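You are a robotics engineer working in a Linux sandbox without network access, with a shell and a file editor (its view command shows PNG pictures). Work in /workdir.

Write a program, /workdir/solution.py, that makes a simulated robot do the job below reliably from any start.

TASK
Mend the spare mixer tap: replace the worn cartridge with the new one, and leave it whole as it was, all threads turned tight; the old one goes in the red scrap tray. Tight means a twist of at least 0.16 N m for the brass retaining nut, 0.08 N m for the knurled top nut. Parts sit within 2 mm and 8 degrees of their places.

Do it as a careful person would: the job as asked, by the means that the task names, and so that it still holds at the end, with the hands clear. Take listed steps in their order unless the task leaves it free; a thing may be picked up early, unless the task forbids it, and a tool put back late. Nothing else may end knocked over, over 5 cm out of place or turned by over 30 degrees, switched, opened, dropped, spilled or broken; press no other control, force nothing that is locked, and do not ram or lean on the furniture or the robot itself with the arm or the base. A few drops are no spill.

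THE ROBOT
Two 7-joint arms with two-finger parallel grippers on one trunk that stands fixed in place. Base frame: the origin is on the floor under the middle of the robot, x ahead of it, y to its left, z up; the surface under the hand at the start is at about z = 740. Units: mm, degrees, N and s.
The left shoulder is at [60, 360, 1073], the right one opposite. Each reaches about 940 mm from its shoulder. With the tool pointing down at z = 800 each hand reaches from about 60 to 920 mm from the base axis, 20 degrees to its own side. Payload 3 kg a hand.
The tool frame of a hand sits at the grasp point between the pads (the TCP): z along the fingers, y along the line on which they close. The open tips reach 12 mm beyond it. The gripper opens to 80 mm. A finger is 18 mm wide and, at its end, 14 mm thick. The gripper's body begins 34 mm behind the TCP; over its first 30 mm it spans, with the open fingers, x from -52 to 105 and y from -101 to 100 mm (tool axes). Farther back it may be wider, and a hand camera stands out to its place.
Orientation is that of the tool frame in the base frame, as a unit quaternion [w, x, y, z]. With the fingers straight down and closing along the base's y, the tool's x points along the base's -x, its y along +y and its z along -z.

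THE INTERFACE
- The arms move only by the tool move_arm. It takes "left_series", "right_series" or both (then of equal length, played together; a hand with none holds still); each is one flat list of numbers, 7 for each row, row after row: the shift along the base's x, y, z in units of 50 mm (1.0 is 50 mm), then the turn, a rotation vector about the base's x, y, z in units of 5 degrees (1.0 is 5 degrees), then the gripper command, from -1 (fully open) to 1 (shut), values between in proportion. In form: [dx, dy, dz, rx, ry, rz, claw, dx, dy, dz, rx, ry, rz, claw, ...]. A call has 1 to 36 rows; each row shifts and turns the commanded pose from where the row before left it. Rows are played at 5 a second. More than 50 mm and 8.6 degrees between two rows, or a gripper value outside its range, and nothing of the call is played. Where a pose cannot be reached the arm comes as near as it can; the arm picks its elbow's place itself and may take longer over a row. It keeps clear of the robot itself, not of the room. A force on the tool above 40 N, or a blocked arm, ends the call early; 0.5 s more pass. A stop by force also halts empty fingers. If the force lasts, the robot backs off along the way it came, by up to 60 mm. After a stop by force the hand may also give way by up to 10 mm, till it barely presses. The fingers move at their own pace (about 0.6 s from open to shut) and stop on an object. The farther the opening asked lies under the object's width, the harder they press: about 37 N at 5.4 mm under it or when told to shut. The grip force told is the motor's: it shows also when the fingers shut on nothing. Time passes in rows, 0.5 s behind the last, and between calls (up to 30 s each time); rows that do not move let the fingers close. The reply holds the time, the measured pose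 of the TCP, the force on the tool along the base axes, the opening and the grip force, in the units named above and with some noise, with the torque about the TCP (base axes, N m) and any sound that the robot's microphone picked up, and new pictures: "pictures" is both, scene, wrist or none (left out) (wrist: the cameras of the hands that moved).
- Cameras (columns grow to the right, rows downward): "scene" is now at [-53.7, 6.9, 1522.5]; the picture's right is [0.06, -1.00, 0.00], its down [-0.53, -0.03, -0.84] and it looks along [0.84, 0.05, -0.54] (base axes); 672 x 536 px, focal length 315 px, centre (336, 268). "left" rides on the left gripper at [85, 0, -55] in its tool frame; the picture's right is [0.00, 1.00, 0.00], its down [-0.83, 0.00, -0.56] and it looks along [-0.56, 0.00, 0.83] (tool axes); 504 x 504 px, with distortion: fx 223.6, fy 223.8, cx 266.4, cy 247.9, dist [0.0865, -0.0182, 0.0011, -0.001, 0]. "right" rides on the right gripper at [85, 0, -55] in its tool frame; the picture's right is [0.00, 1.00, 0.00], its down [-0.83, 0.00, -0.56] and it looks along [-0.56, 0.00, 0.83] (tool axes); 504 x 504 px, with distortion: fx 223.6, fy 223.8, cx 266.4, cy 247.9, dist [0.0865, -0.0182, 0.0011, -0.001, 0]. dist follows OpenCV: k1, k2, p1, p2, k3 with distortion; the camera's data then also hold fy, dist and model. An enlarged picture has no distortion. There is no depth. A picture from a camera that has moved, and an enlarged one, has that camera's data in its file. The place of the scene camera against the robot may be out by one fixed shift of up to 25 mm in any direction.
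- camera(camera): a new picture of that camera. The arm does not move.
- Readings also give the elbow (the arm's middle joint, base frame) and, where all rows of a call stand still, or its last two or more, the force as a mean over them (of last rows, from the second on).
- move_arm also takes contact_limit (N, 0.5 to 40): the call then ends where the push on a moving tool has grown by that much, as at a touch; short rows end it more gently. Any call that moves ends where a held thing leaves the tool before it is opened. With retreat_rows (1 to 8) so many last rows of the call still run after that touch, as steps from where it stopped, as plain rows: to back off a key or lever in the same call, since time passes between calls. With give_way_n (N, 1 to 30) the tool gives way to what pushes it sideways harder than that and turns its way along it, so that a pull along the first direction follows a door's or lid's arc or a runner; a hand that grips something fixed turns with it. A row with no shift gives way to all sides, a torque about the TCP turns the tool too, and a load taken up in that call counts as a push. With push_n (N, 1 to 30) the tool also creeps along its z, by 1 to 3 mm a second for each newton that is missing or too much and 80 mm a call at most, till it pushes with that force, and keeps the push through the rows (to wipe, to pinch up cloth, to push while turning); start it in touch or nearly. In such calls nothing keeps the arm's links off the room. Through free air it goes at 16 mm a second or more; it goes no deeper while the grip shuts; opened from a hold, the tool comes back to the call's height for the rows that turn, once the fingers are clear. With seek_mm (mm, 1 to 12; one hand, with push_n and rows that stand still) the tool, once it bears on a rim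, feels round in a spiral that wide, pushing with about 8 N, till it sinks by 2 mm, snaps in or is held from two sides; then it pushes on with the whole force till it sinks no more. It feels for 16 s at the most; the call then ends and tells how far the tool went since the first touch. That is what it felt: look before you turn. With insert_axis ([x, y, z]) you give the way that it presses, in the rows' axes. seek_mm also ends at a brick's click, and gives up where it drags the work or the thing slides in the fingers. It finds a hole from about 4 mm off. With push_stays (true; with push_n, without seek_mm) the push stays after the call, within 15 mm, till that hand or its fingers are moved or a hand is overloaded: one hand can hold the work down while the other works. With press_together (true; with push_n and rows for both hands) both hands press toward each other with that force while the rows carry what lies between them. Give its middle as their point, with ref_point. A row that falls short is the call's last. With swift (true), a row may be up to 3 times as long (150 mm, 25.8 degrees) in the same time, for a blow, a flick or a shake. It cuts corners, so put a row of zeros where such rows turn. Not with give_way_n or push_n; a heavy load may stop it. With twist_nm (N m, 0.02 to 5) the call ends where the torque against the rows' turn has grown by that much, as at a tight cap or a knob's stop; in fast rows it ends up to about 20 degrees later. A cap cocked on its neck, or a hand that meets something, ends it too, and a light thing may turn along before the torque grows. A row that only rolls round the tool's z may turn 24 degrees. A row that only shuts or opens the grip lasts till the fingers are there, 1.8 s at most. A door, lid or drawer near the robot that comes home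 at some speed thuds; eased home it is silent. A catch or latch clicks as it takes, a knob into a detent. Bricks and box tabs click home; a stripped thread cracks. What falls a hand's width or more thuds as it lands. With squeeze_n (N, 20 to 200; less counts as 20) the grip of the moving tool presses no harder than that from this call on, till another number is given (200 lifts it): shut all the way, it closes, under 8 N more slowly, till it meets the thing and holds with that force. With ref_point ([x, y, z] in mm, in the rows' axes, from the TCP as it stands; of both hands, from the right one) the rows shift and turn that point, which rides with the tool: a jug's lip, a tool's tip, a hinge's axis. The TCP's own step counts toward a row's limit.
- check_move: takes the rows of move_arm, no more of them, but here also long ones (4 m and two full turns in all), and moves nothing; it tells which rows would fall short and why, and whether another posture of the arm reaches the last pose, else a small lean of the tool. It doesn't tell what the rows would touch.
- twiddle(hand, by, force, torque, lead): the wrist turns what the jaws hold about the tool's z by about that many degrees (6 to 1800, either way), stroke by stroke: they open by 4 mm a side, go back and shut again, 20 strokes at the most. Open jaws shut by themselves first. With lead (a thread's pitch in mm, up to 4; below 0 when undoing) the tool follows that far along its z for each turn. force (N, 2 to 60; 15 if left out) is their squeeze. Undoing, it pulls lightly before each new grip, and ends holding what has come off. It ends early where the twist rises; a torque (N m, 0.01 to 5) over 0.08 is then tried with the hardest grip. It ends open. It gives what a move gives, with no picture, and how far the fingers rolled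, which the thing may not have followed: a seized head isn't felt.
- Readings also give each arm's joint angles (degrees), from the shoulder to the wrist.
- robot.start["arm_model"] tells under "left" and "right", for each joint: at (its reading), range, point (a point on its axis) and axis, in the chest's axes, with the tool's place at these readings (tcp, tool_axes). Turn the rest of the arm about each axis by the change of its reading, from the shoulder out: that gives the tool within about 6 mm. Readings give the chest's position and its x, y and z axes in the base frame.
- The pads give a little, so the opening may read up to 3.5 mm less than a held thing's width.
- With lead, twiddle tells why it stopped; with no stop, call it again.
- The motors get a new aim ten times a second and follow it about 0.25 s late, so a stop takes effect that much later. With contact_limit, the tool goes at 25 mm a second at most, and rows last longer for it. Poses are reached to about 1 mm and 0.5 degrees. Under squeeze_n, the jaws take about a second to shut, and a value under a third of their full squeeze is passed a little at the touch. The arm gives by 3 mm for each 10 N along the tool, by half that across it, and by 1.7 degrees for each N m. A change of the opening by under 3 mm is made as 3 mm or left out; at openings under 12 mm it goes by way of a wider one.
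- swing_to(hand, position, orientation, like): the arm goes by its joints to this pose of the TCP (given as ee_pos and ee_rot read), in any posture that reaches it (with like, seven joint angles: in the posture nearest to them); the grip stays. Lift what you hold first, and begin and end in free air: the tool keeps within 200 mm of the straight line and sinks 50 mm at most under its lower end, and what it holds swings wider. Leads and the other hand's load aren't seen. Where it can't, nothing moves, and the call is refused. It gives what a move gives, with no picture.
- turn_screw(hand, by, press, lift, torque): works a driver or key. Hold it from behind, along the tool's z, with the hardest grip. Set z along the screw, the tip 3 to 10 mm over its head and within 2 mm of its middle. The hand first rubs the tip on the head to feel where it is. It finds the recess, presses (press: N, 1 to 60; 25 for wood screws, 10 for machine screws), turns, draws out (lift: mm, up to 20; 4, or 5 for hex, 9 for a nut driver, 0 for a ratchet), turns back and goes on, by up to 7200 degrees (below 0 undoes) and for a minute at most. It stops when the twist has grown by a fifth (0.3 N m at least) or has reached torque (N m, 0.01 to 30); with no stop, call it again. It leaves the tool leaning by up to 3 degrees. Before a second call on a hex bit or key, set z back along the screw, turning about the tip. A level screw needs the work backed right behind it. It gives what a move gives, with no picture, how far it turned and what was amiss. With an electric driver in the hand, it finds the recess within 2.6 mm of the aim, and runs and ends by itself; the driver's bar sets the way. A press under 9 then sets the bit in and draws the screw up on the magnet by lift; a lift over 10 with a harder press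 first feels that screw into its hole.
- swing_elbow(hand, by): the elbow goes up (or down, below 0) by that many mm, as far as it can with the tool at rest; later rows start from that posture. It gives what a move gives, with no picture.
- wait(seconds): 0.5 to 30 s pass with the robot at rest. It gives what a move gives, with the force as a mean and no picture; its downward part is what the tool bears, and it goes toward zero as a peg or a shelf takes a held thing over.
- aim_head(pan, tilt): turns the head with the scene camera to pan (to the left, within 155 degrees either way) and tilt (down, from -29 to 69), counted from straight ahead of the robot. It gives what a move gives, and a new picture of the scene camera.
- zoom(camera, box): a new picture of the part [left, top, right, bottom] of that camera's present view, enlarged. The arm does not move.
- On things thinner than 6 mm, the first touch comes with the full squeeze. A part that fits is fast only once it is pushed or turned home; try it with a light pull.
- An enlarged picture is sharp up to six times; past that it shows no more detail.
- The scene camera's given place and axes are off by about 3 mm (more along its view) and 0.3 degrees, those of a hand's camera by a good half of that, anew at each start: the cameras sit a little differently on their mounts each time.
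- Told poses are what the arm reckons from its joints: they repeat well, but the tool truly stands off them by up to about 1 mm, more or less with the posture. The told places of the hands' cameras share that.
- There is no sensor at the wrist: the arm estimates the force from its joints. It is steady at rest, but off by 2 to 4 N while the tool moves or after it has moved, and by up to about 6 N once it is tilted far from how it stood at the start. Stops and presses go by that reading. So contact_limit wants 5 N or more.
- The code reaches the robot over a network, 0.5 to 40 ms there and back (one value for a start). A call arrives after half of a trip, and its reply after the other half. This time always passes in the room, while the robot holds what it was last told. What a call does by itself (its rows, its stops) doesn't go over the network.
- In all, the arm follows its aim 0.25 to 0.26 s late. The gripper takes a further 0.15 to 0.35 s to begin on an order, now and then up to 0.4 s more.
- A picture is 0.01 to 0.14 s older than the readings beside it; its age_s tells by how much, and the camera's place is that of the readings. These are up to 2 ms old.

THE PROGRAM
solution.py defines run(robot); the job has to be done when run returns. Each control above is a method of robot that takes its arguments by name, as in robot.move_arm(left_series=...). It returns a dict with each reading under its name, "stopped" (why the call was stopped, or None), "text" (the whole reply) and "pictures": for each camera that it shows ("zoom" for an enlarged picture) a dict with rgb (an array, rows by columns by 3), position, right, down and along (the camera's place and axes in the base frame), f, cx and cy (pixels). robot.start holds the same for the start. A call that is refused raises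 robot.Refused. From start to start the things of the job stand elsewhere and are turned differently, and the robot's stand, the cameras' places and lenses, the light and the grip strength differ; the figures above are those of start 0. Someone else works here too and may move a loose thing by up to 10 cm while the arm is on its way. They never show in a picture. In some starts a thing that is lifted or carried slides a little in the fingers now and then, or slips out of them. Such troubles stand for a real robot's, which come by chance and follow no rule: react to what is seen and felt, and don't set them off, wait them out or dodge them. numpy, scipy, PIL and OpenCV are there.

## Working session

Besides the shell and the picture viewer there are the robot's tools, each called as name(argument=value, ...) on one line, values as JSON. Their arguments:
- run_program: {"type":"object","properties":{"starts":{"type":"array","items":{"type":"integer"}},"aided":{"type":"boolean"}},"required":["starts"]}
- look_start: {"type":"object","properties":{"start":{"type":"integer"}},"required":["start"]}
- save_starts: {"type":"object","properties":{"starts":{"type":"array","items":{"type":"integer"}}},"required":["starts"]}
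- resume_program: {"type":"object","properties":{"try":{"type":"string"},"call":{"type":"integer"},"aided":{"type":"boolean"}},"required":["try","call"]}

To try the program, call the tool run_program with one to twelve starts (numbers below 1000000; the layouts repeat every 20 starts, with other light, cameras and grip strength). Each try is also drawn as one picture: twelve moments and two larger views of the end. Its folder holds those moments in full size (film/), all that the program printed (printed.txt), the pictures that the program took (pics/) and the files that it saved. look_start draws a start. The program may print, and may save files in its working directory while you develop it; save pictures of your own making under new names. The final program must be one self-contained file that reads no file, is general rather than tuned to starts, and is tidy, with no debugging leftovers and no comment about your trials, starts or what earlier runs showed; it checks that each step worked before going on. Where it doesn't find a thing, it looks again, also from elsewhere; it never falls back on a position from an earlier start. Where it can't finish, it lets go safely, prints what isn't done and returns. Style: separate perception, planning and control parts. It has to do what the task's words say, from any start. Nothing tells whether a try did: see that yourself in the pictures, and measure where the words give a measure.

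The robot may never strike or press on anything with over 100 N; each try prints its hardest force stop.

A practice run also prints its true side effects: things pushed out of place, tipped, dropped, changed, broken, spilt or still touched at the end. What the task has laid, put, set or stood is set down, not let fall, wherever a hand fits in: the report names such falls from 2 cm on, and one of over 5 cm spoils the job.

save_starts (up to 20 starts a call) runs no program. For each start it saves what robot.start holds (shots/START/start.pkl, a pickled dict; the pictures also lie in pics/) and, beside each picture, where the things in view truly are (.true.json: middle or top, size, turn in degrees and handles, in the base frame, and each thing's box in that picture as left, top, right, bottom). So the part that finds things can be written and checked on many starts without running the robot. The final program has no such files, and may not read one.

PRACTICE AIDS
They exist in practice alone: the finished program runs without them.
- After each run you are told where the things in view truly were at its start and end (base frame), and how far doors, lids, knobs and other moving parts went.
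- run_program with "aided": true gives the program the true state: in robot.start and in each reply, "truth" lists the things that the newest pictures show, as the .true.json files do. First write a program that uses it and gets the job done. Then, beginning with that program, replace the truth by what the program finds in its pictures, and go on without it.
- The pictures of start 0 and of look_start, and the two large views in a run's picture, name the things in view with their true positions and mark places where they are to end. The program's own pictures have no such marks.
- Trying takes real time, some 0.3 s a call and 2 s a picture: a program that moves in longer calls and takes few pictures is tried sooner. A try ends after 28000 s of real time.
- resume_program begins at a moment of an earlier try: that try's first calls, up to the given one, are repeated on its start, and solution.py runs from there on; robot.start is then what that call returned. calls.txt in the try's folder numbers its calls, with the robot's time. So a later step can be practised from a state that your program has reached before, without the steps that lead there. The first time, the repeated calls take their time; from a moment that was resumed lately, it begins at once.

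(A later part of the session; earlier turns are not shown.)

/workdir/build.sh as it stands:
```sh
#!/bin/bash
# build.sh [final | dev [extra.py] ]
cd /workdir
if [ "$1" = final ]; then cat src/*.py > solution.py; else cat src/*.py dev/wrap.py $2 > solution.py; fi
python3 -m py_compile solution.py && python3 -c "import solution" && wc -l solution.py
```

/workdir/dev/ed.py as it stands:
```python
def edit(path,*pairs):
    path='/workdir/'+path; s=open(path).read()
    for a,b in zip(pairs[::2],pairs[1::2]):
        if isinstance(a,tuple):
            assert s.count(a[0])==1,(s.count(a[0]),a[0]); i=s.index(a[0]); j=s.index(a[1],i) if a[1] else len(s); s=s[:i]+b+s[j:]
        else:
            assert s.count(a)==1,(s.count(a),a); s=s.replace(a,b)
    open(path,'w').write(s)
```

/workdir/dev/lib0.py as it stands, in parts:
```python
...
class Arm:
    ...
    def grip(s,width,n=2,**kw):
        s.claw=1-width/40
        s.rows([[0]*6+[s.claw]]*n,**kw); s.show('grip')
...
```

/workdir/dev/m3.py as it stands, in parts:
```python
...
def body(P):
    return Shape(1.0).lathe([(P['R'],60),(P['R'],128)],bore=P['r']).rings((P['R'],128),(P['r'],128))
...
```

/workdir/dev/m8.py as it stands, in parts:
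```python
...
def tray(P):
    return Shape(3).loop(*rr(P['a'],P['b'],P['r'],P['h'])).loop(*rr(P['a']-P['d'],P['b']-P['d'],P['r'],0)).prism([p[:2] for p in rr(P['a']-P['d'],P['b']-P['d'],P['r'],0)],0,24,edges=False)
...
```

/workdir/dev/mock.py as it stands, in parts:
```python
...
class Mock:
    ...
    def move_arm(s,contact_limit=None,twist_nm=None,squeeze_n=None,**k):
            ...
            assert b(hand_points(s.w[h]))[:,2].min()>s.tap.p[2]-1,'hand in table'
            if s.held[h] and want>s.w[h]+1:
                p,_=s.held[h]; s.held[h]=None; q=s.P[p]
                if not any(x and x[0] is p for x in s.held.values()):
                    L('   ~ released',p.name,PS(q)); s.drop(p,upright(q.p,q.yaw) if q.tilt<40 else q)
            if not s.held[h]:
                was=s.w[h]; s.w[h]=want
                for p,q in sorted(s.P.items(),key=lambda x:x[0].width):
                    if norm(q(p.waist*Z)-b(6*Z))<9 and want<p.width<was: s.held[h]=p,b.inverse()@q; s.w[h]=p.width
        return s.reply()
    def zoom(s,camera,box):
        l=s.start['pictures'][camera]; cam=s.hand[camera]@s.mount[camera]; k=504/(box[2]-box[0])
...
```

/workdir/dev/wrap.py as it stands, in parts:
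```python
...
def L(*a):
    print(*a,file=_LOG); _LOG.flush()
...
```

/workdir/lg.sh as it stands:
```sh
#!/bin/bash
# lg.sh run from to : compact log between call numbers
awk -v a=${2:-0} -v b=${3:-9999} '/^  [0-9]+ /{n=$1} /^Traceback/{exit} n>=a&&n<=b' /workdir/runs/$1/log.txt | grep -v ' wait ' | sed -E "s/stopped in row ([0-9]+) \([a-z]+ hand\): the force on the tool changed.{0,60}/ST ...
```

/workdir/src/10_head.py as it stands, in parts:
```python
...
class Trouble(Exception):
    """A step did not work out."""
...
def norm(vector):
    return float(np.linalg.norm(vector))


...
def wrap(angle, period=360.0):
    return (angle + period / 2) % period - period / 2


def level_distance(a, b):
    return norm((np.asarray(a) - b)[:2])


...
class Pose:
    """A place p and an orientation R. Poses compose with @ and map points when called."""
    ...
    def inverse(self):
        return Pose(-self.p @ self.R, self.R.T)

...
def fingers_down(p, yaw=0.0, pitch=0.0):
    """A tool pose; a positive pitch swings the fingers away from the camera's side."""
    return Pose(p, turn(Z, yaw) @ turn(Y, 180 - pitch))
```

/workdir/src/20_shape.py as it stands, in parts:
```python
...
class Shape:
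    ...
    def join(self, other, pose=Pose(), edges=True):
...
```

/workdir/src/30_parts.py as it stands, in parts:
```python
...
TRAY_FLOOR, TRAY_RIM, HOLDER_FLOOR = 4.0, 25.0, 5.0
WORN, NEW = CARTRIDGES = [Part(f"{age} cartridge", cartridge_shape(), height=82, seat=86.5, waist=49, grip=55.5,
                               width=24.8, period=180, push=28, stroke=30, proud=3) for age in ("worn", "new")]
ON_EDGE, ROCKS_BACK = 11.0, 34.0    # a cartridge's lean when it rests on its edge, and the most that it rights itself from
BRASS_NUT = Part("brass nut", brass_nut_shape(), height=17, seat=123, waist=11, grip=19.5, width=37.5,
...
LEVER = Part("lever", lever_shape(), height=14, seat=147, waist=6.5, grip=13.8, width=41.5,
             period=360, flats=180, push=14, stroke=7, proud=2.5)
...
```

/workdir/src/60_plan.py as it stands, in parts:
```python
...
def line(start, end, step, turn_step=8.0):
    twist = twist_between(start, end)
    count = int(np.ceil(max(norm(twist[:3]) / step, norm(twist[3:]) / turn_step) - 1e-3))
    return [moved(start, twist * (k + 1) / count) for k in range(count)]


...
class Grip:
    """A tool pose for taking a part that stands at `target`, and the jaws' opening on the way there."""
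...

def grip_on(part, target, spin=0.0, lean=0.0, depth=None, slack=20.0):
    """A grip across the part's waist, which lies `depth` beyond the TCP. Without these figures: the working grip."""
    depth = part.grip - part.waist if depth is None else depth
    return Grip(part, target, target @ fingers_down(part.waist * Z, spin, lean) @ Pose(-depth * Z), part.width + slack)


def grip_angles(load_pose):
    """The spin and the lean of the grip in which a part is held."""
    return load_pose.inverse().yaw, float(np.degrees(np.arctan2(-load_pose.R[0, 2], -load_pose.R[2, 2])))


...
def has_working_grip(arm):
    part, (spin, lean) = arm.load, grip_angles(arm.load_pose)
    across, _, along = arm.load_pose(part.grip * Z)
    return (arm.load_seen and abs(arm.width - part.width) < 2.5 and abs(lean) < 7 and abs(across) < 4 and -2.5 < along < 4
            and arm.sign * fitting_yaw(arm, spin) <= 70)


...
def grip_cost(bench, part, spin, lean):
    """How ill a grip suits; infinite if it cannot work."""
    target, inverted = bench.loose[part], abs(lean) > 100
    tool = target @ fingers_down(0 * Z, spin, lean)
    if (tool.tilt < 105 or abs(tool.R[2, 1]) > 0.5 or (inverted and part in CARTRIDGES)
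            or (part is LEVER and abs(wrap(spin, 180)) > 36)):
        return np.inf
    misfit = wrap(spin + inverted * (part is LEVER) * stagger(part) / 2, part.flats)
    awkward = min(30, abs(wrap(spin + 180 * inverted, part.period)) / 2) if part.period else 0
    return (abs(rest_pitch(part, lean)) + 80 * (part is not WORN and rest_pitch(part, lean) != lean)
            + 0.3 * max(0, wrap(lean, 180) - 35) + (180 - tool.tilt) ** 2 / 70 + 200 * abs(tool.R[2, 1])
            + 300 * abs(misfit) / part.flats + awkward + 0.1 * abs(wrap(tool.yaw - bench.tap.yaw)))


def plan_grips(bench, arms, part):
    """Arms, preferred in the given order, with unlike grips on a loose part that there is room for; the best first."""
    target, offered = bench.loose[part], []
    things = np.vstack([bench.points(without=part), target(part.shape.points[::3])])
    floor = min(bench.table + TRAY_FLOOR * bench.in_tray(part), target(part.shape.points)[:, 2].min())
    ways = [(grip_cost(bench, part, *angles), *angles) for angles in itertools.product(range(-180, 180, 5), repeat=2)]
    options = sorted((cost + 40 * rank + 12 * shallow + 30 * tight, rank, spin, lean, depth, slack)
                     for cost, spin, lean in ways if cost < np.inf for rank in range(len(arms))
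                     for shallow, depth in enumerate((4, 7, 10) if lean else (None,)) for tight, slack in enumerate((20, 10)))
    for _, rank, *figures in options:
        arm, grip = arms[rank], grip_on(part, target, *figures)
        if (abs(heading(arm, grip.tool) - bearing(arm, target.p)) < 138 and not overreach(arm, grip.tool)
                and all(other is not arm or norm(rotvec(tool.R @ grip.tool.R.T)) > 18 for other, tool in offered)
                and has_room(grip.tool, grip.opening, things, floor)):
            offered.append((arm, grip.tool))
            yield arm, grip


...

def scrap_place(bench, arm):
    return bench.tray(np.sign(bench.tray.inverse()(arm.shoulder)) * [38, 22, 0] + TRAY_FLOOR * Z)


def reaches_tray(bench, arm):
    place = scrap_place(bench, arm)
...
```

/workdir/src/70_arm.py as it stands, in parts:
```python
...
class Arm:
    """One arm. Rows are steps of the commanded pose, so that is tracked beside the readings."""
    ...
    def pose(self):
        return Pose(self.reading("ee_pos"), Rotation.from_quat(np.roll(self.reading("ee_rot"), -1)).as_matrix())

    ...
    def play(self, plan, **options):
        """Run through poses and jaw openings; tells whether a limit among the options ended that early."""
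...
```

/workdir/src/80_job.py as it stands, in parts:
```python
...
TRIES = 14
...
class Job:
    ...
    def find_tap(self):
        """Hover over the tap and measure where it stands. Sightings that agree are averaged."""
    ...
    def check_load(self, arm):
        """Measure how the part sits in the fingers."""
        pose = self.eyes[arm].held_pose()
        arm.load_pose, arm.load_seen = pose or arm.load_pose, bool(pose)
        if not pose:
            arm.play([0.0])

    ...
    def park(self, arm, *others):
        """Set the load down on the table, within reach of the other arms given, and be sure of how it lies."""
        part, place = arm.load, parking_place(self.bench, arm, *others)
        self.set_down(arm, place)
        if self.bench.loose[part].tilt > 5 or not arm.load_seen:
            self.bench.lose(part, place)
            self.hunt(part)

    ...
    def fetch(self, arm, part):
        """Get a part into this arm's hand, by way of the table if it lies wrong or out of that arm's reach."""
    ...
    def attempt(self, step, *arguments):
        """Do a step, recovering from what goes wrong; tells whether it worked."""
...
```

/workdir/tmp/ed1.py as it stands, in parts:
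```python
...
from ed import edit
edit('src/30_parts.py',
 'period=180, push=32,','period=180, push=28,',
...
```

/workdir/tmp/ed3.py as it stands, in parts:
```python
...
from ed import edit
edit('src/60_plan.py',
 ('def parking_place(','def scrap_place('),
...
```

View /workdir/runs/060_start35/film.png

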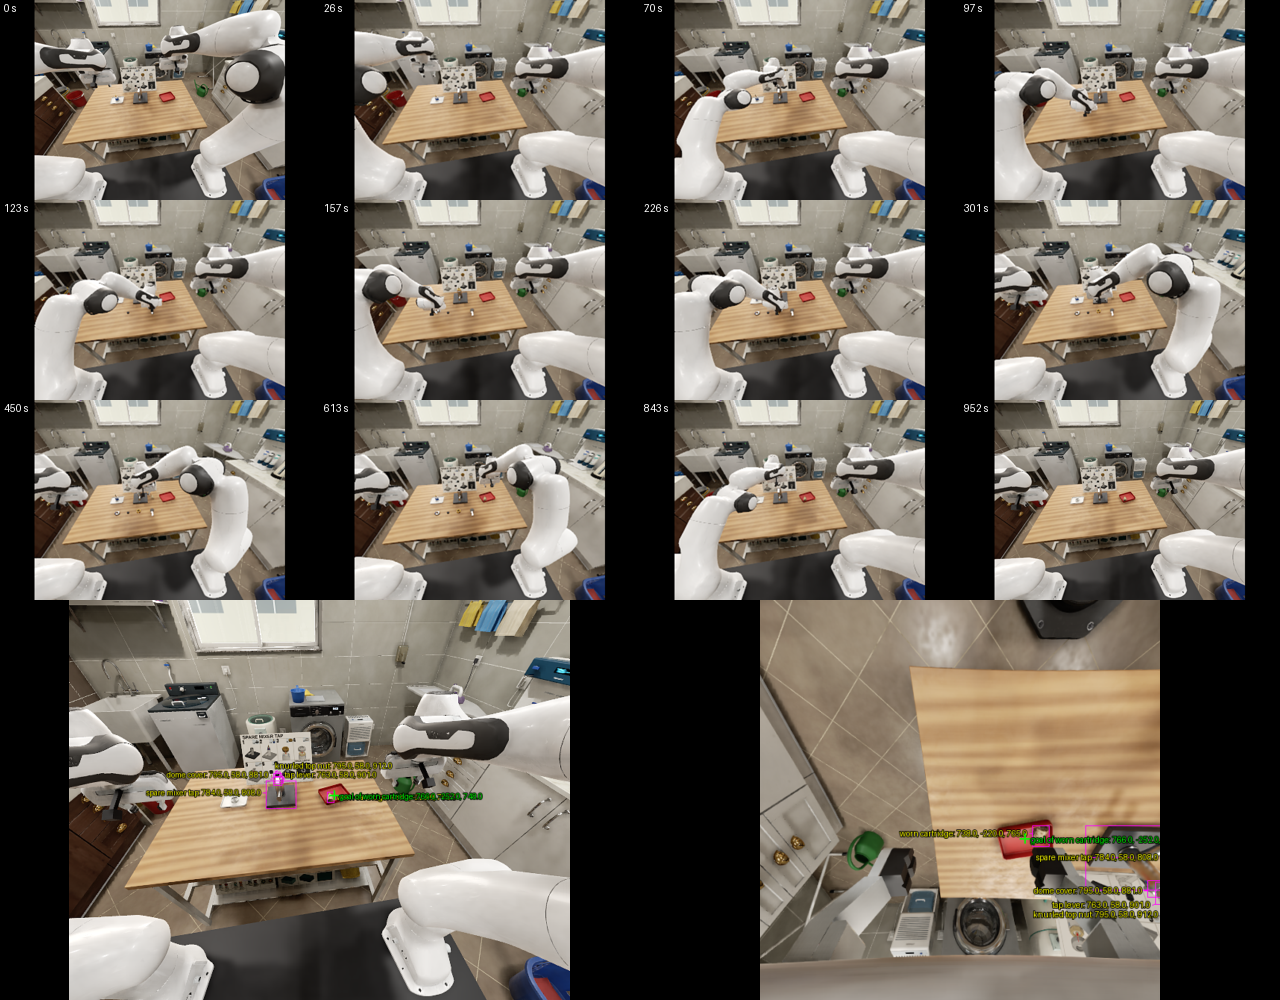

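```bash
cd /workdir && cat dev/drops.py; python3 - <<'EOF'
import pickle
for s in(100,101,103,104,105):
    T=pickle.load(open(f'/workdir/runs/052_start{s}/tape.pkl','rb')); last={}; out=[]
    for i,(n,k,r) in enumerate(T[1:],1):
        for t in r.get('truth') or []:
            if 'cartr' in t['name'] and t['tilt']>12:
                v=(t['centre'],t['tilt']); o=last.get(t['name'])
                if not o or sum(abs(a-b) for a,b in zip(v[0],o[0]))+abs(v[1]-o[1])>8: last[t['name']]=v; out.append(f"{i} {r.get('clock')} {t['name'][0]} {[int(x) for x in t['centre']]} {t['tilt']}")
    tab=[t for t in T[0]['truth'] if 'mixer' in t['name']][0]['foot_top_z'][0] if T[0].get('truth') else None
    print('==',s,'table',tab,len(out)); print('; '.join(out[:14]),'...','; '.join(out[-8:]))
EOF
```

```text
_rng=None; _drops=[0]; _SEED=2; _P=0.3; _MAX=3
_go=Arm.go
def _dropping(s,*corners,opening=None):
    global _rng
    if _rng is None: _rng=np.random.default_rng([_SEED,int(abs(sum(s.robot.start['pictures']['left']['position']))*100)])
    if s.load and not s.opening and level_distance(s.aim.p,corners[-1].p)>100 and _drops[0]<_MAX and _rng.random()<_P:
        plan,start=[],s.aim
        for c in corners: plan,start=plan+line(start,c,15),c
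        k=_rng.integers(1,len(plan)); plan=line(s.aim,s.aim,1)+plan[:k]
        s.play(plan[:-3]); s.opening=s.width+7; s.play(plan[-3:]); s.play([s.opening]); _drops[0]+=1
        print('DROP',s.load.name,s.pose.p); L('DROP',s.load.name,s.pose.p)
        s.free_place,s.free_wrist=s.aim.p,s.wrist
        s.play([0.0])
    return _go(s,*corners,opening=opening)
Arm.go=_dropping
def _HOOK(job,name,a):
    if name in('hunt',):
        T={t['name']:t for c in('scene','left','right') for t in job.robot.r.camera(camera=c)['truth']}
        L('   truth',[(t['centre'],t.get('yaw'),t.get('tilt')) for n,t in T.items() if a[0].name.split()[0] in n])
== 100 table 739.0 0
 ... 
== 101 table 738.0 34
125 231.1 w [787, 97, 778] 91; 239 623.4 w [769, 49, 869] 94; 246 635.0 w [759, 53, 749] 46; 249 637.9 w [754, 46, 749] 46; 252 640.5 w [750, 39, 749] 46; 253 643.9 w [745, 30, 749] 46; 257 647.1 w [741, 22, 749] 46; 259 649.5 w [737, 16, 749] 46; 260 652.5 w [733, 8, 749] 46; 263 654.9 w [729, 2, 749] 46; 266 687.9 w [679, -71, 760] 41; 270 691.2 w [675, -78, 760] 41; 272 723.6 w [651, -157, 760] 41; 275 725.8 w [656, -166, 760] 41 ... 312 934.8 w [361, -465, 760] 41; 314 957.4 w [353, -469, 759] 42; 480 None w [352, -465, 761] 40; 580 2164.0 w [354, -469, 759] 42; 601 None w [352, -465, 761] 41; 668 None w [355, -468, 759] 42; 714 2780.2 w [352, -465, 761] 40; 740 2906.1 w [353, -469, 759] 42
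== 103 table 738.0 32
128 241.3 w [723, 27, 750] 53; 132 249.5 w [720, 33, 750] 53; 141 259.5 w [719, 41, 750] 53; 151 304.5 w [732, 72, 750] 53; 158 341.1 w [759, 82, 750] 53; 164 377.0 w [784, 70, 750] 53; 170 412.4 w [794, 44, 750] 53; 177 451.4 w [782, 16, 750] 53; 183 485.3 w [757, 6, 750] 53; 189 520.6 w [732, 16, 750] 53; 195 547.4 w [720, 33, 750] 53; 201 578.4 w [721, 58, 750] 53; 206 586.9 w [724, 64, 750] 53; 213 596.2 w [729, 70, 750] 53 ... 279 917.9 w [745, 80, 750] 53; 288 929.3 w [754, 82, 750] 53; 295 969.7 w [783, 70, 750] 53; 302 1007.1 w [735, 103, 761] 41; 305 1010.0 w [733, 110, 761] 41; 308 1043.5 w [688, 185, 761] 41; 312 1046.8 w [686, 193, 761] 41; 314 1078.1 w [655, 237, 756] 90
== 104 table 733.0 2
148 264.3 w [854, -30, 750] 104; 149 265.0 w [853, -30, 750] 90 ... 148 264.3 w [854, -30, 750] 104; 149 265.0 w [853, -30, 750] 90
== 105 table 730.0 37
208 378.8 n [821, 238, 748] 94; 266 458.9 n [820, 235, 770] 90; 268 462.9 n [819, 381, 780] 91; 273 465.9 n [819, 381, 765] 91; 279 478.9 n [664, 40, 855] 91; 280 480.1 n [665, 6, 748] 90; 320 542.1 n [577, -148, 776] 90; 321 543.7 n [577, -148, 749] 90; 353 612.8 n [583, -148, 754] 90; 363 634.7 n [554, -158, 742] 46; 366 638.1 n [545, -164, 742] 46; 368 642.8 n [533, -171, 742] 46; 372 646.1 n [525, -176, 742] 46; 375 651.3 n [512, -184, 742] 46 ... 419 856.9 n [349, 208, 714] 94; 422 890.9 n [355, 416, 714] 94; 423 894.5 n [355, 438, 714] 94; 426 897.6 n [356, 457, 714] 95; 429 928.6 n [361, 647, 714] 95; 430 931.4 n [361, 663, 714] 95; 433 934.5 n [362, 683, 714] 95; 434 937.8 n [368, 688, 714] 94
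```

```bash
cd /workdir && W=220 ./lg.sh 052_start105 340 366 | grep -v '^ #'; echo; grep -n 'DROP\|^!\|truth' runs/052_start100/log.txt | cut -c1-200 | head -30
```

```text
 340 r n3 t 567.2 [557.6 -217.9 943.4] yaw -1.6 tilt 0.3 q7 18.0 F [-0.7, 0.5, -0.2] Tz 0.04 w 65.8 g 0.1 
 = examined [579.79 -158.71 744.54] 0.62 [582.78 -190.23 747.68] yaw -90.1 tilt 89.5 90
> pick_up new cartridge 
 343 r n6 t 600.0 [419.5 -419.7 1089.2] yaw 0.2 tilt 0.3 q7 -6.6 F [0.1, 1.1, 0.2] Tz -0.07 w 65.8 g 0.1 
 = grip left [582.56 -139.21 750.7 ] yaw -89.6 tilt 30.5 spin, lean [-45. -60.] open 44.8
 345 l n15 t 603.8 [583.9 -115.5 790. ] yaw -89.6 tilt 30.3 q7 -86.6 F [0.7, -0.1, 2.0] Tz -0.14 w 65.8 g 0.0 
 = grip left [582.56 -138.79 750.95] yaw -89.3 tilt 29.8 spin, lean [-40. -60.] open 44.8
 349 l n2 t 606.5 [583.5 -121.2 780.8] yaw -89.2 tilt 29.6 q7 -85.2 F [0.5, 0.6, 1.5] Tz -0.11 w 44.9 g 0.0 
 351 l n9 cl: 10 t 609.9 [581.9 -138.8 750.8] yaw -89.2 tilt 29.7 q7 -84.3 F [2.2, 1.4, 1.6] Tz -0.24 w 44.9 g 0.0 
 352 l n1 squeeze_n: 200 t 611.5 [582.7 -138.8 750.8] yaw -89.2 tilt 29.7 q7 -84.3 F [1.0, 1.1, 1.1] Tz -0.16 w 24.7 g 42.8 
 353 l n4 cl: 15 t 612.8 [582.5 -138.6 756.8] yaw -89.2 tilt 29.7 q7 -83.9 F [0.8, 0.5, -1.7] Tz -0.15 w 24.7 g 42.5 
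> set_down left 
 355 l n27 t 622.9 [577.4 -145.7 810.3] yaw 90.3 tilt 55.0 q7 48.1 F [2.1, -0.9, -0.2] Tz -0.24 w 24.7 g 43.2 
 = held new cartridge [-42.49 -0.04 28.14] [-21.14 -57.63 36.14]
 359 l n6 cl: 10 t 625.8 [577.5 -146. 784.5] yaw 90.0 tilt 55.0 q7 46.1 F [3.7, 0.6, 1.8] Tz -0.53 w 24.7 g 43.3 
 360 l n36 cl: 7 t 627.5 [577.9 -146.4 781.8] yaw 90.0 tilt 54.9 q7 46.0 F [3.1, -2.2, 1.2] Tz -0.43 w 24.7 g 42.6 [STOPF 6
 361 l n4 t 629.3 [576.1 -145.9 809.3] yaw 91.2 tilt 55.0 q7 49.6 F [3.1, -0.6, -0.9] Tz -0.41 w 40.6 g 0.1 
> pick_up new cartridge 
 = grip left [577.78 -145. 785.04] yaw -50.1 tilt 0.0 spin, lean [-180. 0.] open 44.8
 363 l n21 t 634.7 [576.7 -143.4 843.3] yaw -50.6 tilt 0.3 q7 -16.1 F [-1.2, 0.1, 1.2] Tz -0.11 w 65.6 g 0.2 
! measure left new cartridge the new cartridge is not where it was
> free_hands 
 366 l n3 t 638.1 [578.1 -145.5 843.2] yaw -50.3 tilt 0.4 q7 -15.8 F [-1.3, 1.2, 0.8] Tz -0.08 w 79.6 g 0.1 

75:! take_off lever the lever slipped out of the fingers
80:   truth [([766.0, 314.0, 754.0], 108.0, 4)]
129:DROP dome cover [619.1  10.8 890.7]
131:! set_down left  the dome cover slipped out of the fingers
136:   truth []
182:DROP brass nut [782.3 161.3 940.3]
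184:! set_down left  the brass nut slipped out of the fingers
189:   truth []
260:DROP new cartridge [824.2 221.8 938.8]
262:! find_tap  the new cartridge slipped out of the fingers
267:   truth []
304:! set_down left  something is in the way where the new cartridge is to stand
320:   truth []
362:! set_down left  the new cartridge slipped out of the fingers
367:   truth []
472:! hunt new cartridge the new cartridge is nowhere to be seen
477:   truth []
577:! hunt new cartridge the new cartridge is nowhere to be seen
582:   truth []
680:! hunt new cartridge the new cartridge is nowhere to be seen
685:   truth []
784:! hunt new cartridge the new cartridge is nowhere to be seen
789:   truth []
883:! hunt new cartridge the new cartridge is nowhere to be seen
888:   truth []
982:! hunt new cartridge the new cartridge is nowhere to be seen
987:   truth []
1083:! hunt new cartridge the new cartridge is nowhere to be seen
1088:   truth []
1182:! hunt new cartridge the new cartridge is nowhere to be seen
```

```bash
cd /workdir && python3 - <<'EOF'
import sys; sys.path.insert(0,'dev')
from ed import edit
edit('src/60_plan.py',
'''def grip_on(part, target, spin=0.0, lean=0.0, depth=None, slack=20.0):
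    """A grip across the part's waist, which lies `depth` beyond the TCP. Without these figures: the working grip."""
    depth = part.grip - part.waist if depth is None else depth
    return Grip(part, target, target @ fingers_down(part.waist * Z, spin, lean) @ Pose(-depth * Z), part.width + slack)
''',
'''def grip_on(part, target, spin=0.0, lean=0.0, depth=None, slack=20.0, by_body=False):
    """A grip across the part's waist, or a cartridge's body, which lies `depth` beyond the TCP.
    Without these figures it is the working grip."""
    waist, width = CARTRIDGE_BODY if by_body else (part.waist, part.width)
    depth = part.grip - part.waist if depth is None else depth
    return Grip(part, target, target @ fingers_down(waist * Z, spin, lean) @ Pose(-depth * Z), width + slack)
''',
'''    if (tool.tilt < 105 or abs(tool.R[2, 1]) > 0.5 or (inverted and part in CARTRIDGES)
            or (part is LEVER and abs(wrap(spin, 180)) > 36)):
''',
'''    if tool.tilt < 105 or abs(tool.R[2, 1]) > 0.5 or (part is LEVER and abs(wrap(spin, 180)) > 36):
''',
'''    options = sorted((cost + 40 * rank + 12 * shallow + 30 * tight, rank, spin, lean, depth, slack)
                     for cost, spin, lean in ways if cost < np.inf for rank in range(len(arms))
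                     for shallow, depth in enumerate((4, 7, 10) if lean else (None,)) for tight, slack in enumerate((20, 10)))
''',
'''    options = sorted((cost + 40 * rank + extra, rank, spin, lean, *variant) for cost, spin, lean in ways if cost < np.inf
                     for rank in range(len(arms)) for extra, *variant in grip_variants(part, lean))
''',
'''def plan_grips(bench, arms, part):
''',
'''def grip_variants(part, lean):
    """The extra cost of each way to grip at this lean, with its depth, its slack, and whether it is by the body."""
    holds = [False] * (part not in CARTRIDGES or abs(lean) <= 100) + [True] * (part in CARTRIDGES and abs(lean) >= 70)
    for shallow, depth in enumerate((4, 7, 10) if lean else (None,)):
        for (tight, slack), by_body in itertools.product(enumerate((20, 10)), holds):
            yield 12 * shallow + 30 * tight + 60 * by_body, depth, slack, by_body


def plan_grips(bench, arms, part):
''',
'''def scrap_place(bench, arm):
    return bench.tray(np.sign(bench.tray.inverse()(arm.shoulder)) * [38, 22, 0] + TRAY_FLOOR * Z)
''',
'''def scrap_place(bench, arm):
    """The place in the tray that is nearest to the arm and has room for its load, standing or lying."""
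    leeway = [38, 22, 0] if abs(grip_angles(arm.load_pose)[1]) < 20 else [20, 5, 0]
    return bench.tray(np.sign(bench.tray.inverse()(arm.shoulder)) * leeway + TRAY_FLOOR * Z)
''')
edit('src/30_parts.py',
'''ON_EDGE, ROCKS_BACK =''',
'''CARTRIDGE_BODY = 20.0, 34.5         # the middle of a cartridge's thick end over its foot, and the jaws' reading on it
ON_EDGE, ROCKS_BACK =''')
EOF
for a in "worn 1 90 -10 -150 0" "worn 1 90 -10 -150 20" "new 1 90 10 130 0"; do echo "== $a"; TAP='(823,120,730,-5)' timeout 280 python3 dev/mock.py $a | grep -v '^dome\|^top\|^lever\|^brass'; grep -v '^  [0-9]\|^    #' tmp/mock/log.txt | sed -n '/^!/,$p' | grep 'cartridge\|= grip' | head -14 | cut -c1-140; done
```

```text
== worn 1 90 -10 -150 0
Setback: the worn cartridge slipped out of the fingers
Setback: the fingers shut to 0.0 mm, which is not the worn cartridge
Setback: the fingers shut to 0.0 mm, which is not the worn cartridge
Setback: the right arm fell short of its goal
Setback: the fingers shut to 0.0 mm, which is not the worn cartridge
Setback: the right arm fell short of its goal
Setback: the fingers shut to 0.0 mm, which is not the worn cartridge
Setback: the fingers shut to 0.0 mm, which is not the worn cartridge
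Setback: the fingers shut to 0.0 mm, which is not the worn cartridge
Setback: the right arm fell short of its goal
Setback: the fingers shut to 0.0 mm, which is not the worn cartridge
Setback: the right arm fell short of its goal
Setback: the fingers shut to 0.0 mm, which is not the worn cartridge
Setback: the fingers shut to 0.0 mm, which is not the worn cartridge
Not done: scrap the worn cartridge, install the new cartridge, install the brass nut, install the dome cover, install the lever, install the top nut, recheck the lever.
350.3999999999941 dict_values([1080, 1440])
worn cartridge [ -10.  -150.    17.5] yaw 5.0 tilt 90.0
new cartridge [ -0. 265.   5.] yaw 4.0 tilt 0.0
! find_tray left the worn cartridge slipped out of the fingers
> hunt worn cartridge
> scrap worn cartridge
> pick_up worn cartridge 
   = grip right [818.88 -28.6  751.46] yaw 0.0 tilt 15.0 spin, lean [-180.  105.] open 54.5
   = grip right [818.91 -28.59 751.38] yaw 0.0 tilt 15.0 spin, lean [-180.  105.] open 54.5
! pick_up worn cartridge  the fingers shut to 0.0 mm, which is not the worn cartridge
> scrap worn cartridge
> pick_up worn cartridge 
   = grip right [818.91 -28.59 751.38] yaw 0.0 tilt 15.0 spin, lean [-180.  105.] open 54.5
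   = grip right [818.92 -28.59 751.37] yaw 0.0 tilt 15.0 spin, lean [-180.  105.] open 54.5
! pick_up worn cartridge  the fingers shut to 0.0 mm, which is not the worn cartridge
> scrap worn cartridge
> pick_up worn cartridge 
== worn 1 90 -10 -150 20
Setback: the worn cartridge slipped out of the fingers
Setback: the fingers shut to 0.0 mm, which is not the worn cartridge
Setback: the fingers shut to 0.0 mm, which is not the worn cartridge
Setback: the right arm fell short of its goal
Setback: the fingers shut to 0.0 mm, which is not the worn cartridge
Setback: the right arm fell short of its goal
Setback: the fingers shut to 0.0 mm, which is not the worn cartridge
Setback: the fingers shut to 0.0 mm, which is not the worn cartridge
Setback: the fingers shut to 0.0 mm, which is not the worn cartridge
Setback: the right arm fell short of its goal
Setback: the fingers shut to 0.0 mm, which is not the worn cartridge
Setback: the right arm fell short of its goal
Setback: the fingers shut to 0.0 mm, which is not the worn cartridge
Setback: the fingers shut to 0.0 mm, which is not the worn cartridge
Not done: scrap the worn cartridge, install the new cartridge, install the brass nut, install the dome cover, install the lever, install the top nut, recheck the lever.
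350.7999999999941 dict_values([1080, 1440])
worn cartridge [ -10.  -150.    17.5] yaw 25.0 tilt 90.0
new cartridge [ -0. 265.   5.] yaw 4.0 tilt 0.0
! find_tray left the worn cartridge slipped out of the fingers
> hunt worn cartridge
> scrap worn cartridge
> pick_up worn cartridge 
   = grip right [817.76 -22.14 751.46] yaw 20.0 tilt 15.0 spin, lean [  0. 105.] open 54.5
   = grip right [817.8  -22.15 751.37] yaw 20.0 tilt 15.0 spin, lean [  0. 105.] open 54.5
! pick_up worn cartridge  the fingers shut to 0.0 mm, which is not the worn cartridge
> scrap worn cartridge
> pick_up worn cartridge 
   = grip right [817.8  -22.15 751.37] yaw 20.0 tilt 15.0 spin, lean [  0. 105.] open 54.5
   = grip right [817.8  -22.15 751.37] yaw 20.0 tilt 15.0 spin, lean [  0. 105.] open 54.5
! pick_up worn cartridge  the fingers shut to 0.0 mm, which is not the worn cartridge
> scrap worn cartridge
> pick_up worn cartridge 
== new 1 90 10 130 0
Setback: the new cartridge slipped out of the fingers
Setback: the fingers shut to 0.0 mm, which is not the new cartridge
Setback: the fingers shut to 0.0 mm, which is not the new cartridge
Setback: the fingers shut to 0.0 mm, which is not the new cartridge
Setback: the fingers shut to 0.0 mm, which is not the new cartridge
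Setback: the fingers shut to 0.0 mm, which is not the new cartridge
Setback: the fingers shut to 0.0 mm, which is not the new cartridge
Setback: the fingers shut to 0.0 mm, which is not the new cartridge
Setback: the fingers shut to 0.0 mm, which is not the new cartridge
Setback: the fingers shut to 0.0 mm, which is not the new cartridge
Setback: the fingers shut to 0.0 mm, which is not the new cartridge
Setback: the fingers shut to 0.0 mm, which is not the new cartridge
Setback: the fingers shut to 0.0 mm, which is not the new cartridge
Setback: the fingers shut to 0.0 mm, which is not the new cartridge
Not done: install the new cartridge, install the brass nut, install the dome cover, install the lever, install the top nut, recheck the lever.
403.39999999999327 dict_values([1080, 1440])
worn cartridge [  -7.48 -265.24    4.  ] yaw -29.5 tilt 0.0
new cartridge [ 10.  130.   17.5] yaw 5.0 tilt 90.0
! find_tap  the new cartridge slipped out of the fingers
> hunt new cartridge
> install new cartridge
> pick_up new cartridge 
   = grip left [863.02 248.59 754.51] yaw 0.0 tilt 10.0 spin, lean [  0. 100.] open 54.5
   = grip left [863.03 248.58 754.44] yaw -0.0 tilt 10.0 spin, lean [  0. 100.] open 54.5
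! pick_up new cartridge  the fingers shut to 0.0 mm, which is not the new cartridge
> install new cartridge
> pick_up new cartridge 
   = grip left [863.03 248.58 754.44] yaw -0.0 tilt 10.0 spin, lean [  0. 100.] open 54.5
   = grip left [863.03 248.58 754.43] yaw -0.0 tilt 10.0 spin, lean [  0. 100.] open 54.5
! pick_up new cartridge  the fingers shut to 0.0 mm, which is not the new cartridge
> install new cartridge
> pick_up new cartridge 
```

```bash
cd /workdir && python3 - <<'EOF'
import sys; sys.path.insert(0,'dev')
from ed import edit
edit('dev/mock.py',
"s.held[h]=p,b.inverse()@q; s.w[h]=p.width\n","s.held[h]=p,b.inverse()@q; s.w[h]=p.width\n                    if p in CARTRIDGES and norm(q(20*Z)-b(6*Z))<9 and want<34.5<was: s.held[h]=p,b.inverse()@q; s.w[h]=34.5\n")
edit('src/60_plan.py','+ 80 * (part is not WORN','+ 120 * (part is not WORN')
EOF
for a in "worn 1 90 -10 -150 0" "new 1 90 10 130 0" "new 1 90 10 170 200"; do echo "== $a"; TAP='(823,120,730,-5)' timeout 280 python3 dev/mock.py $a | grep -v '^dome\|^top\|^lever\|^brass' | uniq; grep -v '^  [0-9]\|^    #' tmp/mock/log.txt | sed -n '/^!/,/install brass/p' | grep '~\|= grip' | head -14 | cut -c1-140; done
```

```text
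== worn 1 90 -10 -150 0
Setback: the worn cartridge slipped out of the fingers
The tap is mended, and the worn cartridge is in the scrap tray.
500.19999999999106 dict_values([np.float64(1.2285714285711293), np.float64(0.0)])
worn cartridge [ -45.99 -315.01   21.5 ] yaw 0.0 tilt 90.0
new cartridge [ 0.04 -0.   86.5 ] yaw -0.0 tilt 0.0
   = grip right [818.88 -28.6  751.46] yaw 0.0 tilt 15.0 spin, lean [-180.  105.] open 54.5
   = grip right [818.91 -28.59 751.38] yaw 0.0 tilt 15.0 spin, lean [-180.  105.] open 54.5
   ~ released worn cartridge [ 749.73 -189.81  751.5 ] yaw -5.0 tilt 90.0
   = grip left [846.31 384.11 790.16] yaw -0.7 tilt 0.0 spin, lean [0. 0.] open 44.8
   = grip left [846.07 383.99 790.53] yaw -1.1 tilt 0.0 spin, lean [0. 0.] open 44.8
   ~ released new cartridge [823.04 119.99 816.5 ] yaw -5.0 tilt 0.0
== new 1 90 10 130 0
Setback: the new cartridge slipped out of the fingers
The tap is mended, and the worn cartridge is in the scrap tray.
578.600000000002 dict_values([np.float64(1.2285714285710663), np.float64(0.0)])
worn cartridge [  -7.48 -265.24    4.  ] yaw -29.5 tilt 0.0
new cartridge [ 0.04 -0.   86.5 ] yaw -180.0 tilt 0.0
   = grip left [863.02 248.59 754.51] yaw 0.0 tilt 10.0 spin, lean [  0. 100.] open 54.5
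   = grip left [863.03 248.58 754.44] yaw -0.0 tilt 10.0 spin, lean [  0. 100.] open 54.5
   ~ released new cartridge [ 559.44 -128.    747.5 ] yaw -5.0 tilt 89.9
   = grip right [ 611.06 -132.49  750.4 ] yaw -5.0 tilt 45.0 spin, lean [-0. 45.] open 44.8
   = grip right [ 611.07 -132.48  750.39] yaw -5.0 tilt 45.0 spin, lean [-0. 45.] open 44.8
   ~ released new cartridge [ 600.26 -131.49  730.  ] yaw 89.8 tilt 0.0
   = grip left [ 600.24 -131.56  785.5 ] yaw -89.4 tilt 0.0 spin, lean [-180.    0.] open 44.8
   = grip left [ 600.26 -131.46  785.52] yaw -90.2 tilt 0.0 spin, lean [-180.    0.] open 44.8
   ~ released new cartridge [823.04 119.99 816.5 ] yaw 175.0 tilt 0.0
== new 1 90 10 170 200
Setback: the new cartridge slipped out of the fingers
The tap is mended, and the worn cartridge is in the scrap tray.
532.7999999999939 dict_values([np.float64(1.2285714285710716), np.float64(0.0)])
worn cartridge [  -7.48 -265.24    4.  ] yaw -29.5 tilt 0.0
new cartridge [ 0.04 -0.   86.5 ] yaw -180.0 tilt 0.0
   = grip left [799.59 270.93 750.73] yaw 20.1 tilt 35.3 spin, lean [  0. -55.] open 44.8
   = grip left [799.99 271.07 750.63] yaw 20.0 tilt 35.3 spin, lean [  0. -55.] open 44.8
   ~ released new cartridge [846.31 363.66 735.67] yaw 90.2 tilt 29.8
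   = grip left [846.31 363.71 790.16] yaw -89.8 tilt 0.0 spin, lean [0. 0.] open 44.8
   = grip left [846.31 363.68 785.52] yaw -89.8 tilt 0.0 spin, lean [-0.  0.] open 44.8
   ~ released new cartridge [823.04 119.99 816.5 ] yaw 175.0 tilt 0.0
```

```bash
cd /workdir && cat > dev/newdrops.py <<'EOF'

_rng=None; _armed=[0]; _SEED=5; TRIES=5
_go=Arm.go
def _dropping(s,*corners,opening=None):
    global _rng
    if _rng is None: _rng=np.random.default_rng([_SEED,int(abs(sum(s.robot.start['pictures']['left']['position']))*100)])
    if s.load and not s.opening and level_distance(s.aim.p,corners[-1].p)>100 and _armed[0]:
        plan,start=[],s.aim
        for c in corners: plan,start=plan+line(start,c,30),c
        k=_rng.integers(2,len(plan)); plan=plan[:k]
        s.play(plan[:-2]); s.opening=s.width+7; s.play(plan[-2:]); s.play([s.opening]); _armed[0]=0
        print('DROP',s.pose.p); L('DROP',s.load.name,s.pose.p)
        s.free_place,s.free_wrist=s.aim.p,s.wrist
        s.play([0.0])
    return _go(s,*corners,opening=opening)
Arm.go=_dropping
def _HOOK(job,name,a):
    if name in('hunt',):
        T={t['name']:t for c in('scene',) for t in job.robot.r.camera(camera=c)['truth']}
        L('   truth',[(t['centre'],t.get('yaw'),t.get('tilt')) for n,t in T.items() if a[0].name.split()[0] in n])
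def _jobrun(s):
    s.attempt(s.survey); s.attempt(s.note_table); arm=s.arms[0]
    def trial():
        s.fetch(arm,NEW); s.find_tap(); s.check_load(arm)
        if not has_working_grip(arm): raise Trouble('shifted')
        s.bench.taken.clear(); s.park(arm)
    for i in range(3):
        _armed[0]=1; ok=s.attempt(trial); print('RESULT',ok); L('RESULT',ok)
        if not ok: break
Job.run=_jobrun
EOF
./build.sh dev dev/newdrops.py
```

```text
2018 solution.py
```

run_program(starts=[0,1,2,3,4,6,7,9], aided=true)

```text
start 0: the program ran to its end; ended at 819 s after 465 calls; force stops 0; side effects: bt new was dropped, not set down; picture: runs/061_start0/film.png
truly, at the start (base frame, mm): spare mixer tap middle [813.0, 119.0, 803.0], turned -93.0 degrees; new cartridge middle [839.0, 378.0, 785.0], turned -93.0 degrees; tap lever middle [792.0, 120.0, 897.0], turned -93.0 degrees; dome cover middle [824.0, 118.0, 877.0], turned -93.0 degrees; knurled top nut middle [824.0, 118.0, 907.0], turned -93.0 degrees; red scrap tray top [823.0, -185.0, 743.0], turned -68.0 degrees
truly, at the end (base frame, mm): spare mixer tap middle [813.0, 119.0, 803.0], turned -93.0 degrees; new cartridge middle [839.0, 377.0, 785.0], turned -94.0 degrees; tap lever middle [792.0, 120.0, 897.0], turned -93.0 degrees; dome cover middle [824.0, 118.0, 877.0], turned -93.0 degrees; knurled top nut middle [824.0, 118.0, 907.0], turned -93.0 degrees; red scrap tray top [823.0, -185.0, 743.0], turned -68.0 degrees; spares tray middle [840.0, 377.0, 748.0], turned -92.0 degrees; leaflet middle [1048.0, 106.0, 872.0], turned -93.0 degrees
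DROP [817.1 150.5 979. ]
Setback: the new cartridge slipped out of the fingers
RESULT True
DROP [840.  377.1 952.5]
Setback: the new cartridge slipped out of the fingers
Setback: something is in the way where the new cartridge is to stand
Setback: shifted
RESULT True
DROP [833.8 320.3 978.6]
Setback: the new cartridge slipped out of the fingers
Setback: the new cartridge slipped out of the fingers
Setback: the new cartridge is not where it was
Setback: the new cartridge is not where it was
RESULT True

start 1: the program ran to its end; ended at 289 s after 144 calls; force stops 1, the hardest at 40 N; side effects: bt new is still touched; picture: runs/061_start1/film.png
truly, at the start (base frame, mm): spare mixer tap middle [723.0, 177.0, 799.0], turned -83.0 degrees; new cartridge middle [703.0, 431.0, 781.0], turned -87.0 degrees; tap lever middle [702.0, 174.0, 892.0], turned -83.0 degrees; dome cover middle [734.0, 178.0, 872.0], turned -83.0 degrees; knurled top nut middle [734.0, 178.0, 902.0], turned -83.0 degrees; red scrap tray top [751.0, -114.0, 739.0], turned -81.0 degrees; scrap tray middle [751.0, -114.0, 747.0], turned -81.0 degrees; spares tray middle [703.0, 431.0, 744.0], turned -87.0 degrees
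truly, at the end (base frame, mm): spare mixer tap middle [723.0, 177.0, 799.0], turned -83.0 degrees; new cartridge middle [706.0, 191.0, 944.0], turned -84.0 degrees; tap lever middle [702.0, 174.0, 892.0], turned -83.0 degrees; dome cover middle [734.0, 178.0, 872.0], turned -83.0 degrees; knurled top nut middle [734.0, 178.0, 902.0], turned -83.0 degrees; red scrap tray top [751.0, -114.0, 739.0], turned -81.0 degrees; leaflet middle [956.0, 204.0, 868.0], turned -83.0 degrees; spares tray middle [704.0, 430.0, 744.0], turned -87.0 degrees; scrap tray middle [751.0, -114.0, 747.0], turned -81.0 degrees
DROP [702.7 432.4 895.4]
Setback: the new cartridge slipped out of the fingers
Setback: shifted
Setback: something is in the way where the new cartridge is to stand
Setback: shifted
Setback: the left arm was stopped in row 4 (left hand): the force on the tool passed its limit at 40 N (the readings are from after the stop); the commanded pose is now the measured one
RESULT False

start 2: the program ran to its end; ended at 734 s after 416 calls; force stops 0; side effects: bt new is still touched; bt new was dropped, not set down; picture: runs/061_start2/film.png
truly, at the start (base frame, mm): spare mixer tap middle [799.0, 135.0, 813.0], turned -92.0 degrees; new cartridge middle [824.0, 402.0, 795.0], turned -81.0 degrees; tap lever middle [778.0, 136.0, 907.0], turned -92.0 degrees; dome cover middle [810.0, 135.0, 887.0], turned -92.0 degrees; knurled top nut middle [810.0, 135.0, 917.0], turned -92.0 degrees; red scrap tray top [806.0, -174.0, 753.0], turned -99.0 degrees; scrap tray middle [806.0, -174.0, 762.0], turned -99.0 degrees
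truly, at the end (base frame, mm): spare mixer tap middle [799.0, 135.0, 813.0], turned -92.0 degrees; new cartridge middle [812.0, 133.0, 964.0], turned 87.0 degrees; tap lever middle [778.0, 136.0, 907.0], turned -92.0 degrees; dome cover middle [810.0, 135.0, 887.0], turned -92.0 degrees; knurled top nut middle [810.0, 135.0, 917.0], turned -92.0 degrees; red scrap tray top [806.0, -174.0, 753.0], turned -99.0 degrees; leaflet middle [1043.0, 142.0, 882.0], turned -91.0 degrees; spares tray middle [824.0, 401.0, 758.0], turned -81.0 degrees; scrap tray middle [806.0, -174.0, 762.0], turned -99.0 degrees
DROP [823.1 373.3 988.9]
Setback: the new cartridge slipped out of the fingers
RESULT True
DROP [823.9 401.1 962.1]
Setback: the new cartridge slipped out of the fingers
RESULT True
DROP [819.4 311.5 988. ]
Setback: the new cartridge slipped out of the fingers
Setback: the new cartridge slipped out of the fingers
Setback: the new cartridge is not where it was
Setback: shifted
Setback: shifted
RESULT False

start 3: the program ran to its end; ended at 327 s after 167 calls; force stops 0; side effects: bt new is still touched; picture: runs/061_start3/film.png
truly, at the start (base frame, mm): spare mixer tap middle [734.0, 190.0, 800.0], turned -91.0 degrees; new cartridge middle [747.0, 453.0, 782.0], turned -90.0 degrees; tap lever middle [713.0, 190.0, 894.0], turned -91.0 degrees; dome cover middle [745.0, 189.0, 873.0], turned -91.0 degrees; knurled top nut middle [745.0, 189.0, 904.0], turned -91.0 degrees; red scrap tray top [750.0, -121.0, 740.0], turned -72.0 degrees; scrap tray middle [750.0, -121.0, 749.0], turned -72.0 degrees
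truly, at the end (base frame, mm): spare mixer tap middle [734.0, 190.0, 800.0], turned -91.0 degrees; new cartridge middle [750.0, 187.0, 951.0], turned -91.0 degrees; tap lever middle [713.0, 190.0, 894.0], turned -91.0 degrees; dome cover middle [745.0, 189.0, 873.0], turned -91.0 degrees; knurled top nut middle [745.0, 189.0, 904.0], turned -91.0 degrees; red scrap tray top [750.0, -121.0, 740.0], turned -72.0 degrees; leaflet middle [974.0, 188.0, 869.0], turned -92.0 degrees; spares tray middle [745.0, 455.0, 745.0], turned -89.0 degrees; scrap tray middle [750.0, -121.0, 749.0], turned -72.0 degrees
DROP [747.5 452.3 870.6]
Setback: the new cartridge slipped out of the fingers
Setback: shifted
Setback: something is in the way where the new cartridge is to stand
Setback: shifted
Setback: shifted
RESULT False

start 4: the program ran to its end; ended at 568 s after 317 calls; force stops 0; side effects: bt new is still touched; picture: runs/061_start4/film.png
truly, at the start (base frame, mm): spare mixer tap middle [812.0, 121.0, 794.0], turned -95.0 degrees; new cartridge middle [844.0, 381.0, 776.0], turned -92.0 degrees; tap lever middle [791.0, 123.0, 887.0], turned -95.0 degrees; dome cover middle [823.0, 120.0, 867.0], turned -95.0 degrees; knurled top nut middle [823.0, 120.0, 898.0], turned -95.0 degrees; red scrap tray top [811.0, -179.0, 734.0], turned -113.0 degrees; scrap tray middle [811.0, -179.0, 742.0], turned -113.0 degrees
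truly, at the end (base frame, mm): spare mixer tap middle [812.0, 121.0, 794.0], turned -95.0 degrees; new cartridge middle [813.0, 122.0, 942.0], turned -96.0 degrees; tap lever middle [791.0, 123.0, 887.0], turned -95.0 degrees; dome cover middle [823.0, 120.0, 867.0], turned -95.0 degrees; knurled top nut middle [823.0, 120.0, 898.0], turned -95.0 degrees; red scrap tray top [811.0, -179.0, 734.0], turned -113.0 degrees; leaflet middle [1054.0, 108.0, 863.0], turned -95.0 degrees; spares tray middle [842.0, 379.0, 739.0], turned -92.0 degrees; scrap tray middle [811.0, -179.0, 742.0], turned -113.0 degrees
DROP [843.1 380.8 889.9]
Setback: the new cartridge slipped out of the fingers
RESULT True
DROP [812.2 123.5 949.4]
Setback: the new cartridge slipped out of the fingers
Setback: shifted
Setback: shifted
Setback: shifted
Setback: shifted
RESULT False

start 6: the program ran to its end; ended at 408 s after 233 calls; force stops 0; side effects: bt new is still touched; picture: runs/061_start6/film.png
truly, at the start (base frame, mm): spare mixer tap middle [741.0, 75.0, 802.0], turned -90.0 degrees; new cartridge middle [754.0, 346.0, 784.0], turned -84.0 degrees; tap lever middle [720.0, 75.0, 895.0], turned -90.0 degrees; dome cover middle [753.0, 75.0, 875.0], turned -90.0 degrees; knurled top nut middle [753.0, 75.0, 905.0], turned -90.0 degrees; red scrap tray top [778.0, -212.0, 742.0], turned -95.0 degrees; spares tray middle [754.0, 346.0, 747.0], turned -84.0 degrees
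truly, at the end (base frame, mm): spare mixer tap middle [741.0, 75.0, 802.0], turned -90.0 degrees; new cartridge middle [755.0, 73.0, 953.0], turned -91.0 degrees; tap lever middle [720.0, 75.0, 895.0], turned -90.0 degrees; dome cover middle [753.0, 75.0, 875.0], turned -90.0 degrees; knurled top nut middle [753.0, 75.0, 905.0], turned -90.0 degrees; red scrap tray top [778.0, -212.0, 742.0], turned -95.0 degrees; leaflet middle [984.0, 79.0, 870.0], turned -90.0 degrees; spares tray middle [751.0, 345.0, 747.0], turned -84.0 degrees; scrap tray middle [778.0, -212.0, 750.0], turned -95.0 degrees
DROP [751.4 128.8 977.9]
Setback: the new cartridge slipped out of the fingers
Setback: shifted
Setback: shifted
Setback: shifted
Setback: shifted
RESULT False

start 7: the program ran to its end; ended at 287 s after 142 calls; force stops 1, the hardest at 40 N; side effects: bt new is still touched; picture: runs/061_start7/film.png
truly, at the start (base frame, mm): spare mixer tap middle [673.0, 99.0, 810.0], turned -91.0 degrees; new cartridge middle [692.0, 387.0, 792.0], turned -87.0 degrees; tap lever middle [652.0, 100.0, 903.0], turned -91.0 degrees; dome cover middle [684.0, 99.0, 883.0], turned -91.0 degrees; knurled top nut middle [684.0, 99.0, 914.0], turned -91.0 degrees; red scrap tray top [699.0, -193.0, 750.0], turned -95.0 degrees; scrap tray middle [699.0, -193.0, 759.0], turned -95.0 degrees
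truly, at the end (base frame, mm): spare mixer tap middle [673.0, 99.0, 810.0], turned -91.0 degrees; new cartridge middle [690.0, 389.0, 801.0], turned -91.0 degrees; tap lever middle [652.0, 100.0, 903.0], turned -91.0 degrees; dome cover middle [684.0, 99.0, 883.0], turned -91.0 degrees; knurled top nut middle [684.0, 99.0, 914.0], turned -91.0 degrees; red scrap tray top [699.0, -193.0, 750.0], turned -95.0 degrees; spares tray middle [688.0, 389.0, 755.0], turned -87.0 degrees; leaflet middle [908.0, 94.0, 879.0], turned -91.0 degrees
DROP [692.7 387.7 906.6]
Setback: the new cartridge slipped out of the fingers
Setback: shifted
Setback: the left arm was stopped in row 17 (left hand): the force on the tool passed its limit at 40 N (the readings are from after the stop); the commanded pose is now the measured one
Setback: shifted
Setback: something is in the way where the new cartridge is to stand
RESULT False

start 9: the program ran to its end; ended at 454 s after 249 calls; force stops 1, the hardest at 60 N; side effects: bt new is still touched; picture: runs/061_start9/film.png
truly, at the start (base frame, mm): spare mixer tap middle [691.0, 305.0, 799.0], turned -85.0 degrees; new cartridge middle [682.0, 577.0, 781.0], turned -76.0 degrees; tap lever middle [670.0, 303.0, 892.0], turned -85.0 degrees; dome cover middle [703.0, 305.0, 872.0], turned -85.0 degrees; knurled top nut middle [703.0, 305.0, 902.0], turned -85.0 degrees; red scrap tray top [749.0, 7.0, 739.0], turned -92.0 degrees; spares tray middle [682.0, 577.0, 744.0], turned -76.0 degrees
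truly, at the end (base frame, mm): spare mixer tap middle [691.0, 304.0, 799.0], turned -85.0 degrees; new cartridge middle [708.0, 305.0, 950.0], turned -79.0 degrees; tap lever middle [670.0, 302.0, 892.0], turned -85.0 degrees; dome cover middle [703.0, 305.0, 872.0], turned -85.0 degrees; knurled top nut middle [703.0, 305.0, 902.0], turned -85.0 degrees; red scrap tray top [749.0, 7.0, 739.0], turned -92.0 degrees; leaflet middle [926.0, 324.0, 868.0], turned -85.0 degrees; spares tray middle [679.0, 581.0, 744.0], turned -79.0 degrees; scrap tray middle [749.0, 7.0, 747.0], turned -92.0 degrees
DROP [703.4 308.8 968.4]
Setback: the left arm was stopped in row 2 (left hand): the force on the tool passed its limit at 60 N (the readings are from after the stop); the commanded pose is now the measured one
Setback: the new cartridge slipped out of the fingers
Setback: the new cartridge slipped out of the fingers
Setback: something is in the way where the new cartridge is to stand
Setback: shifted
RESULT False
```

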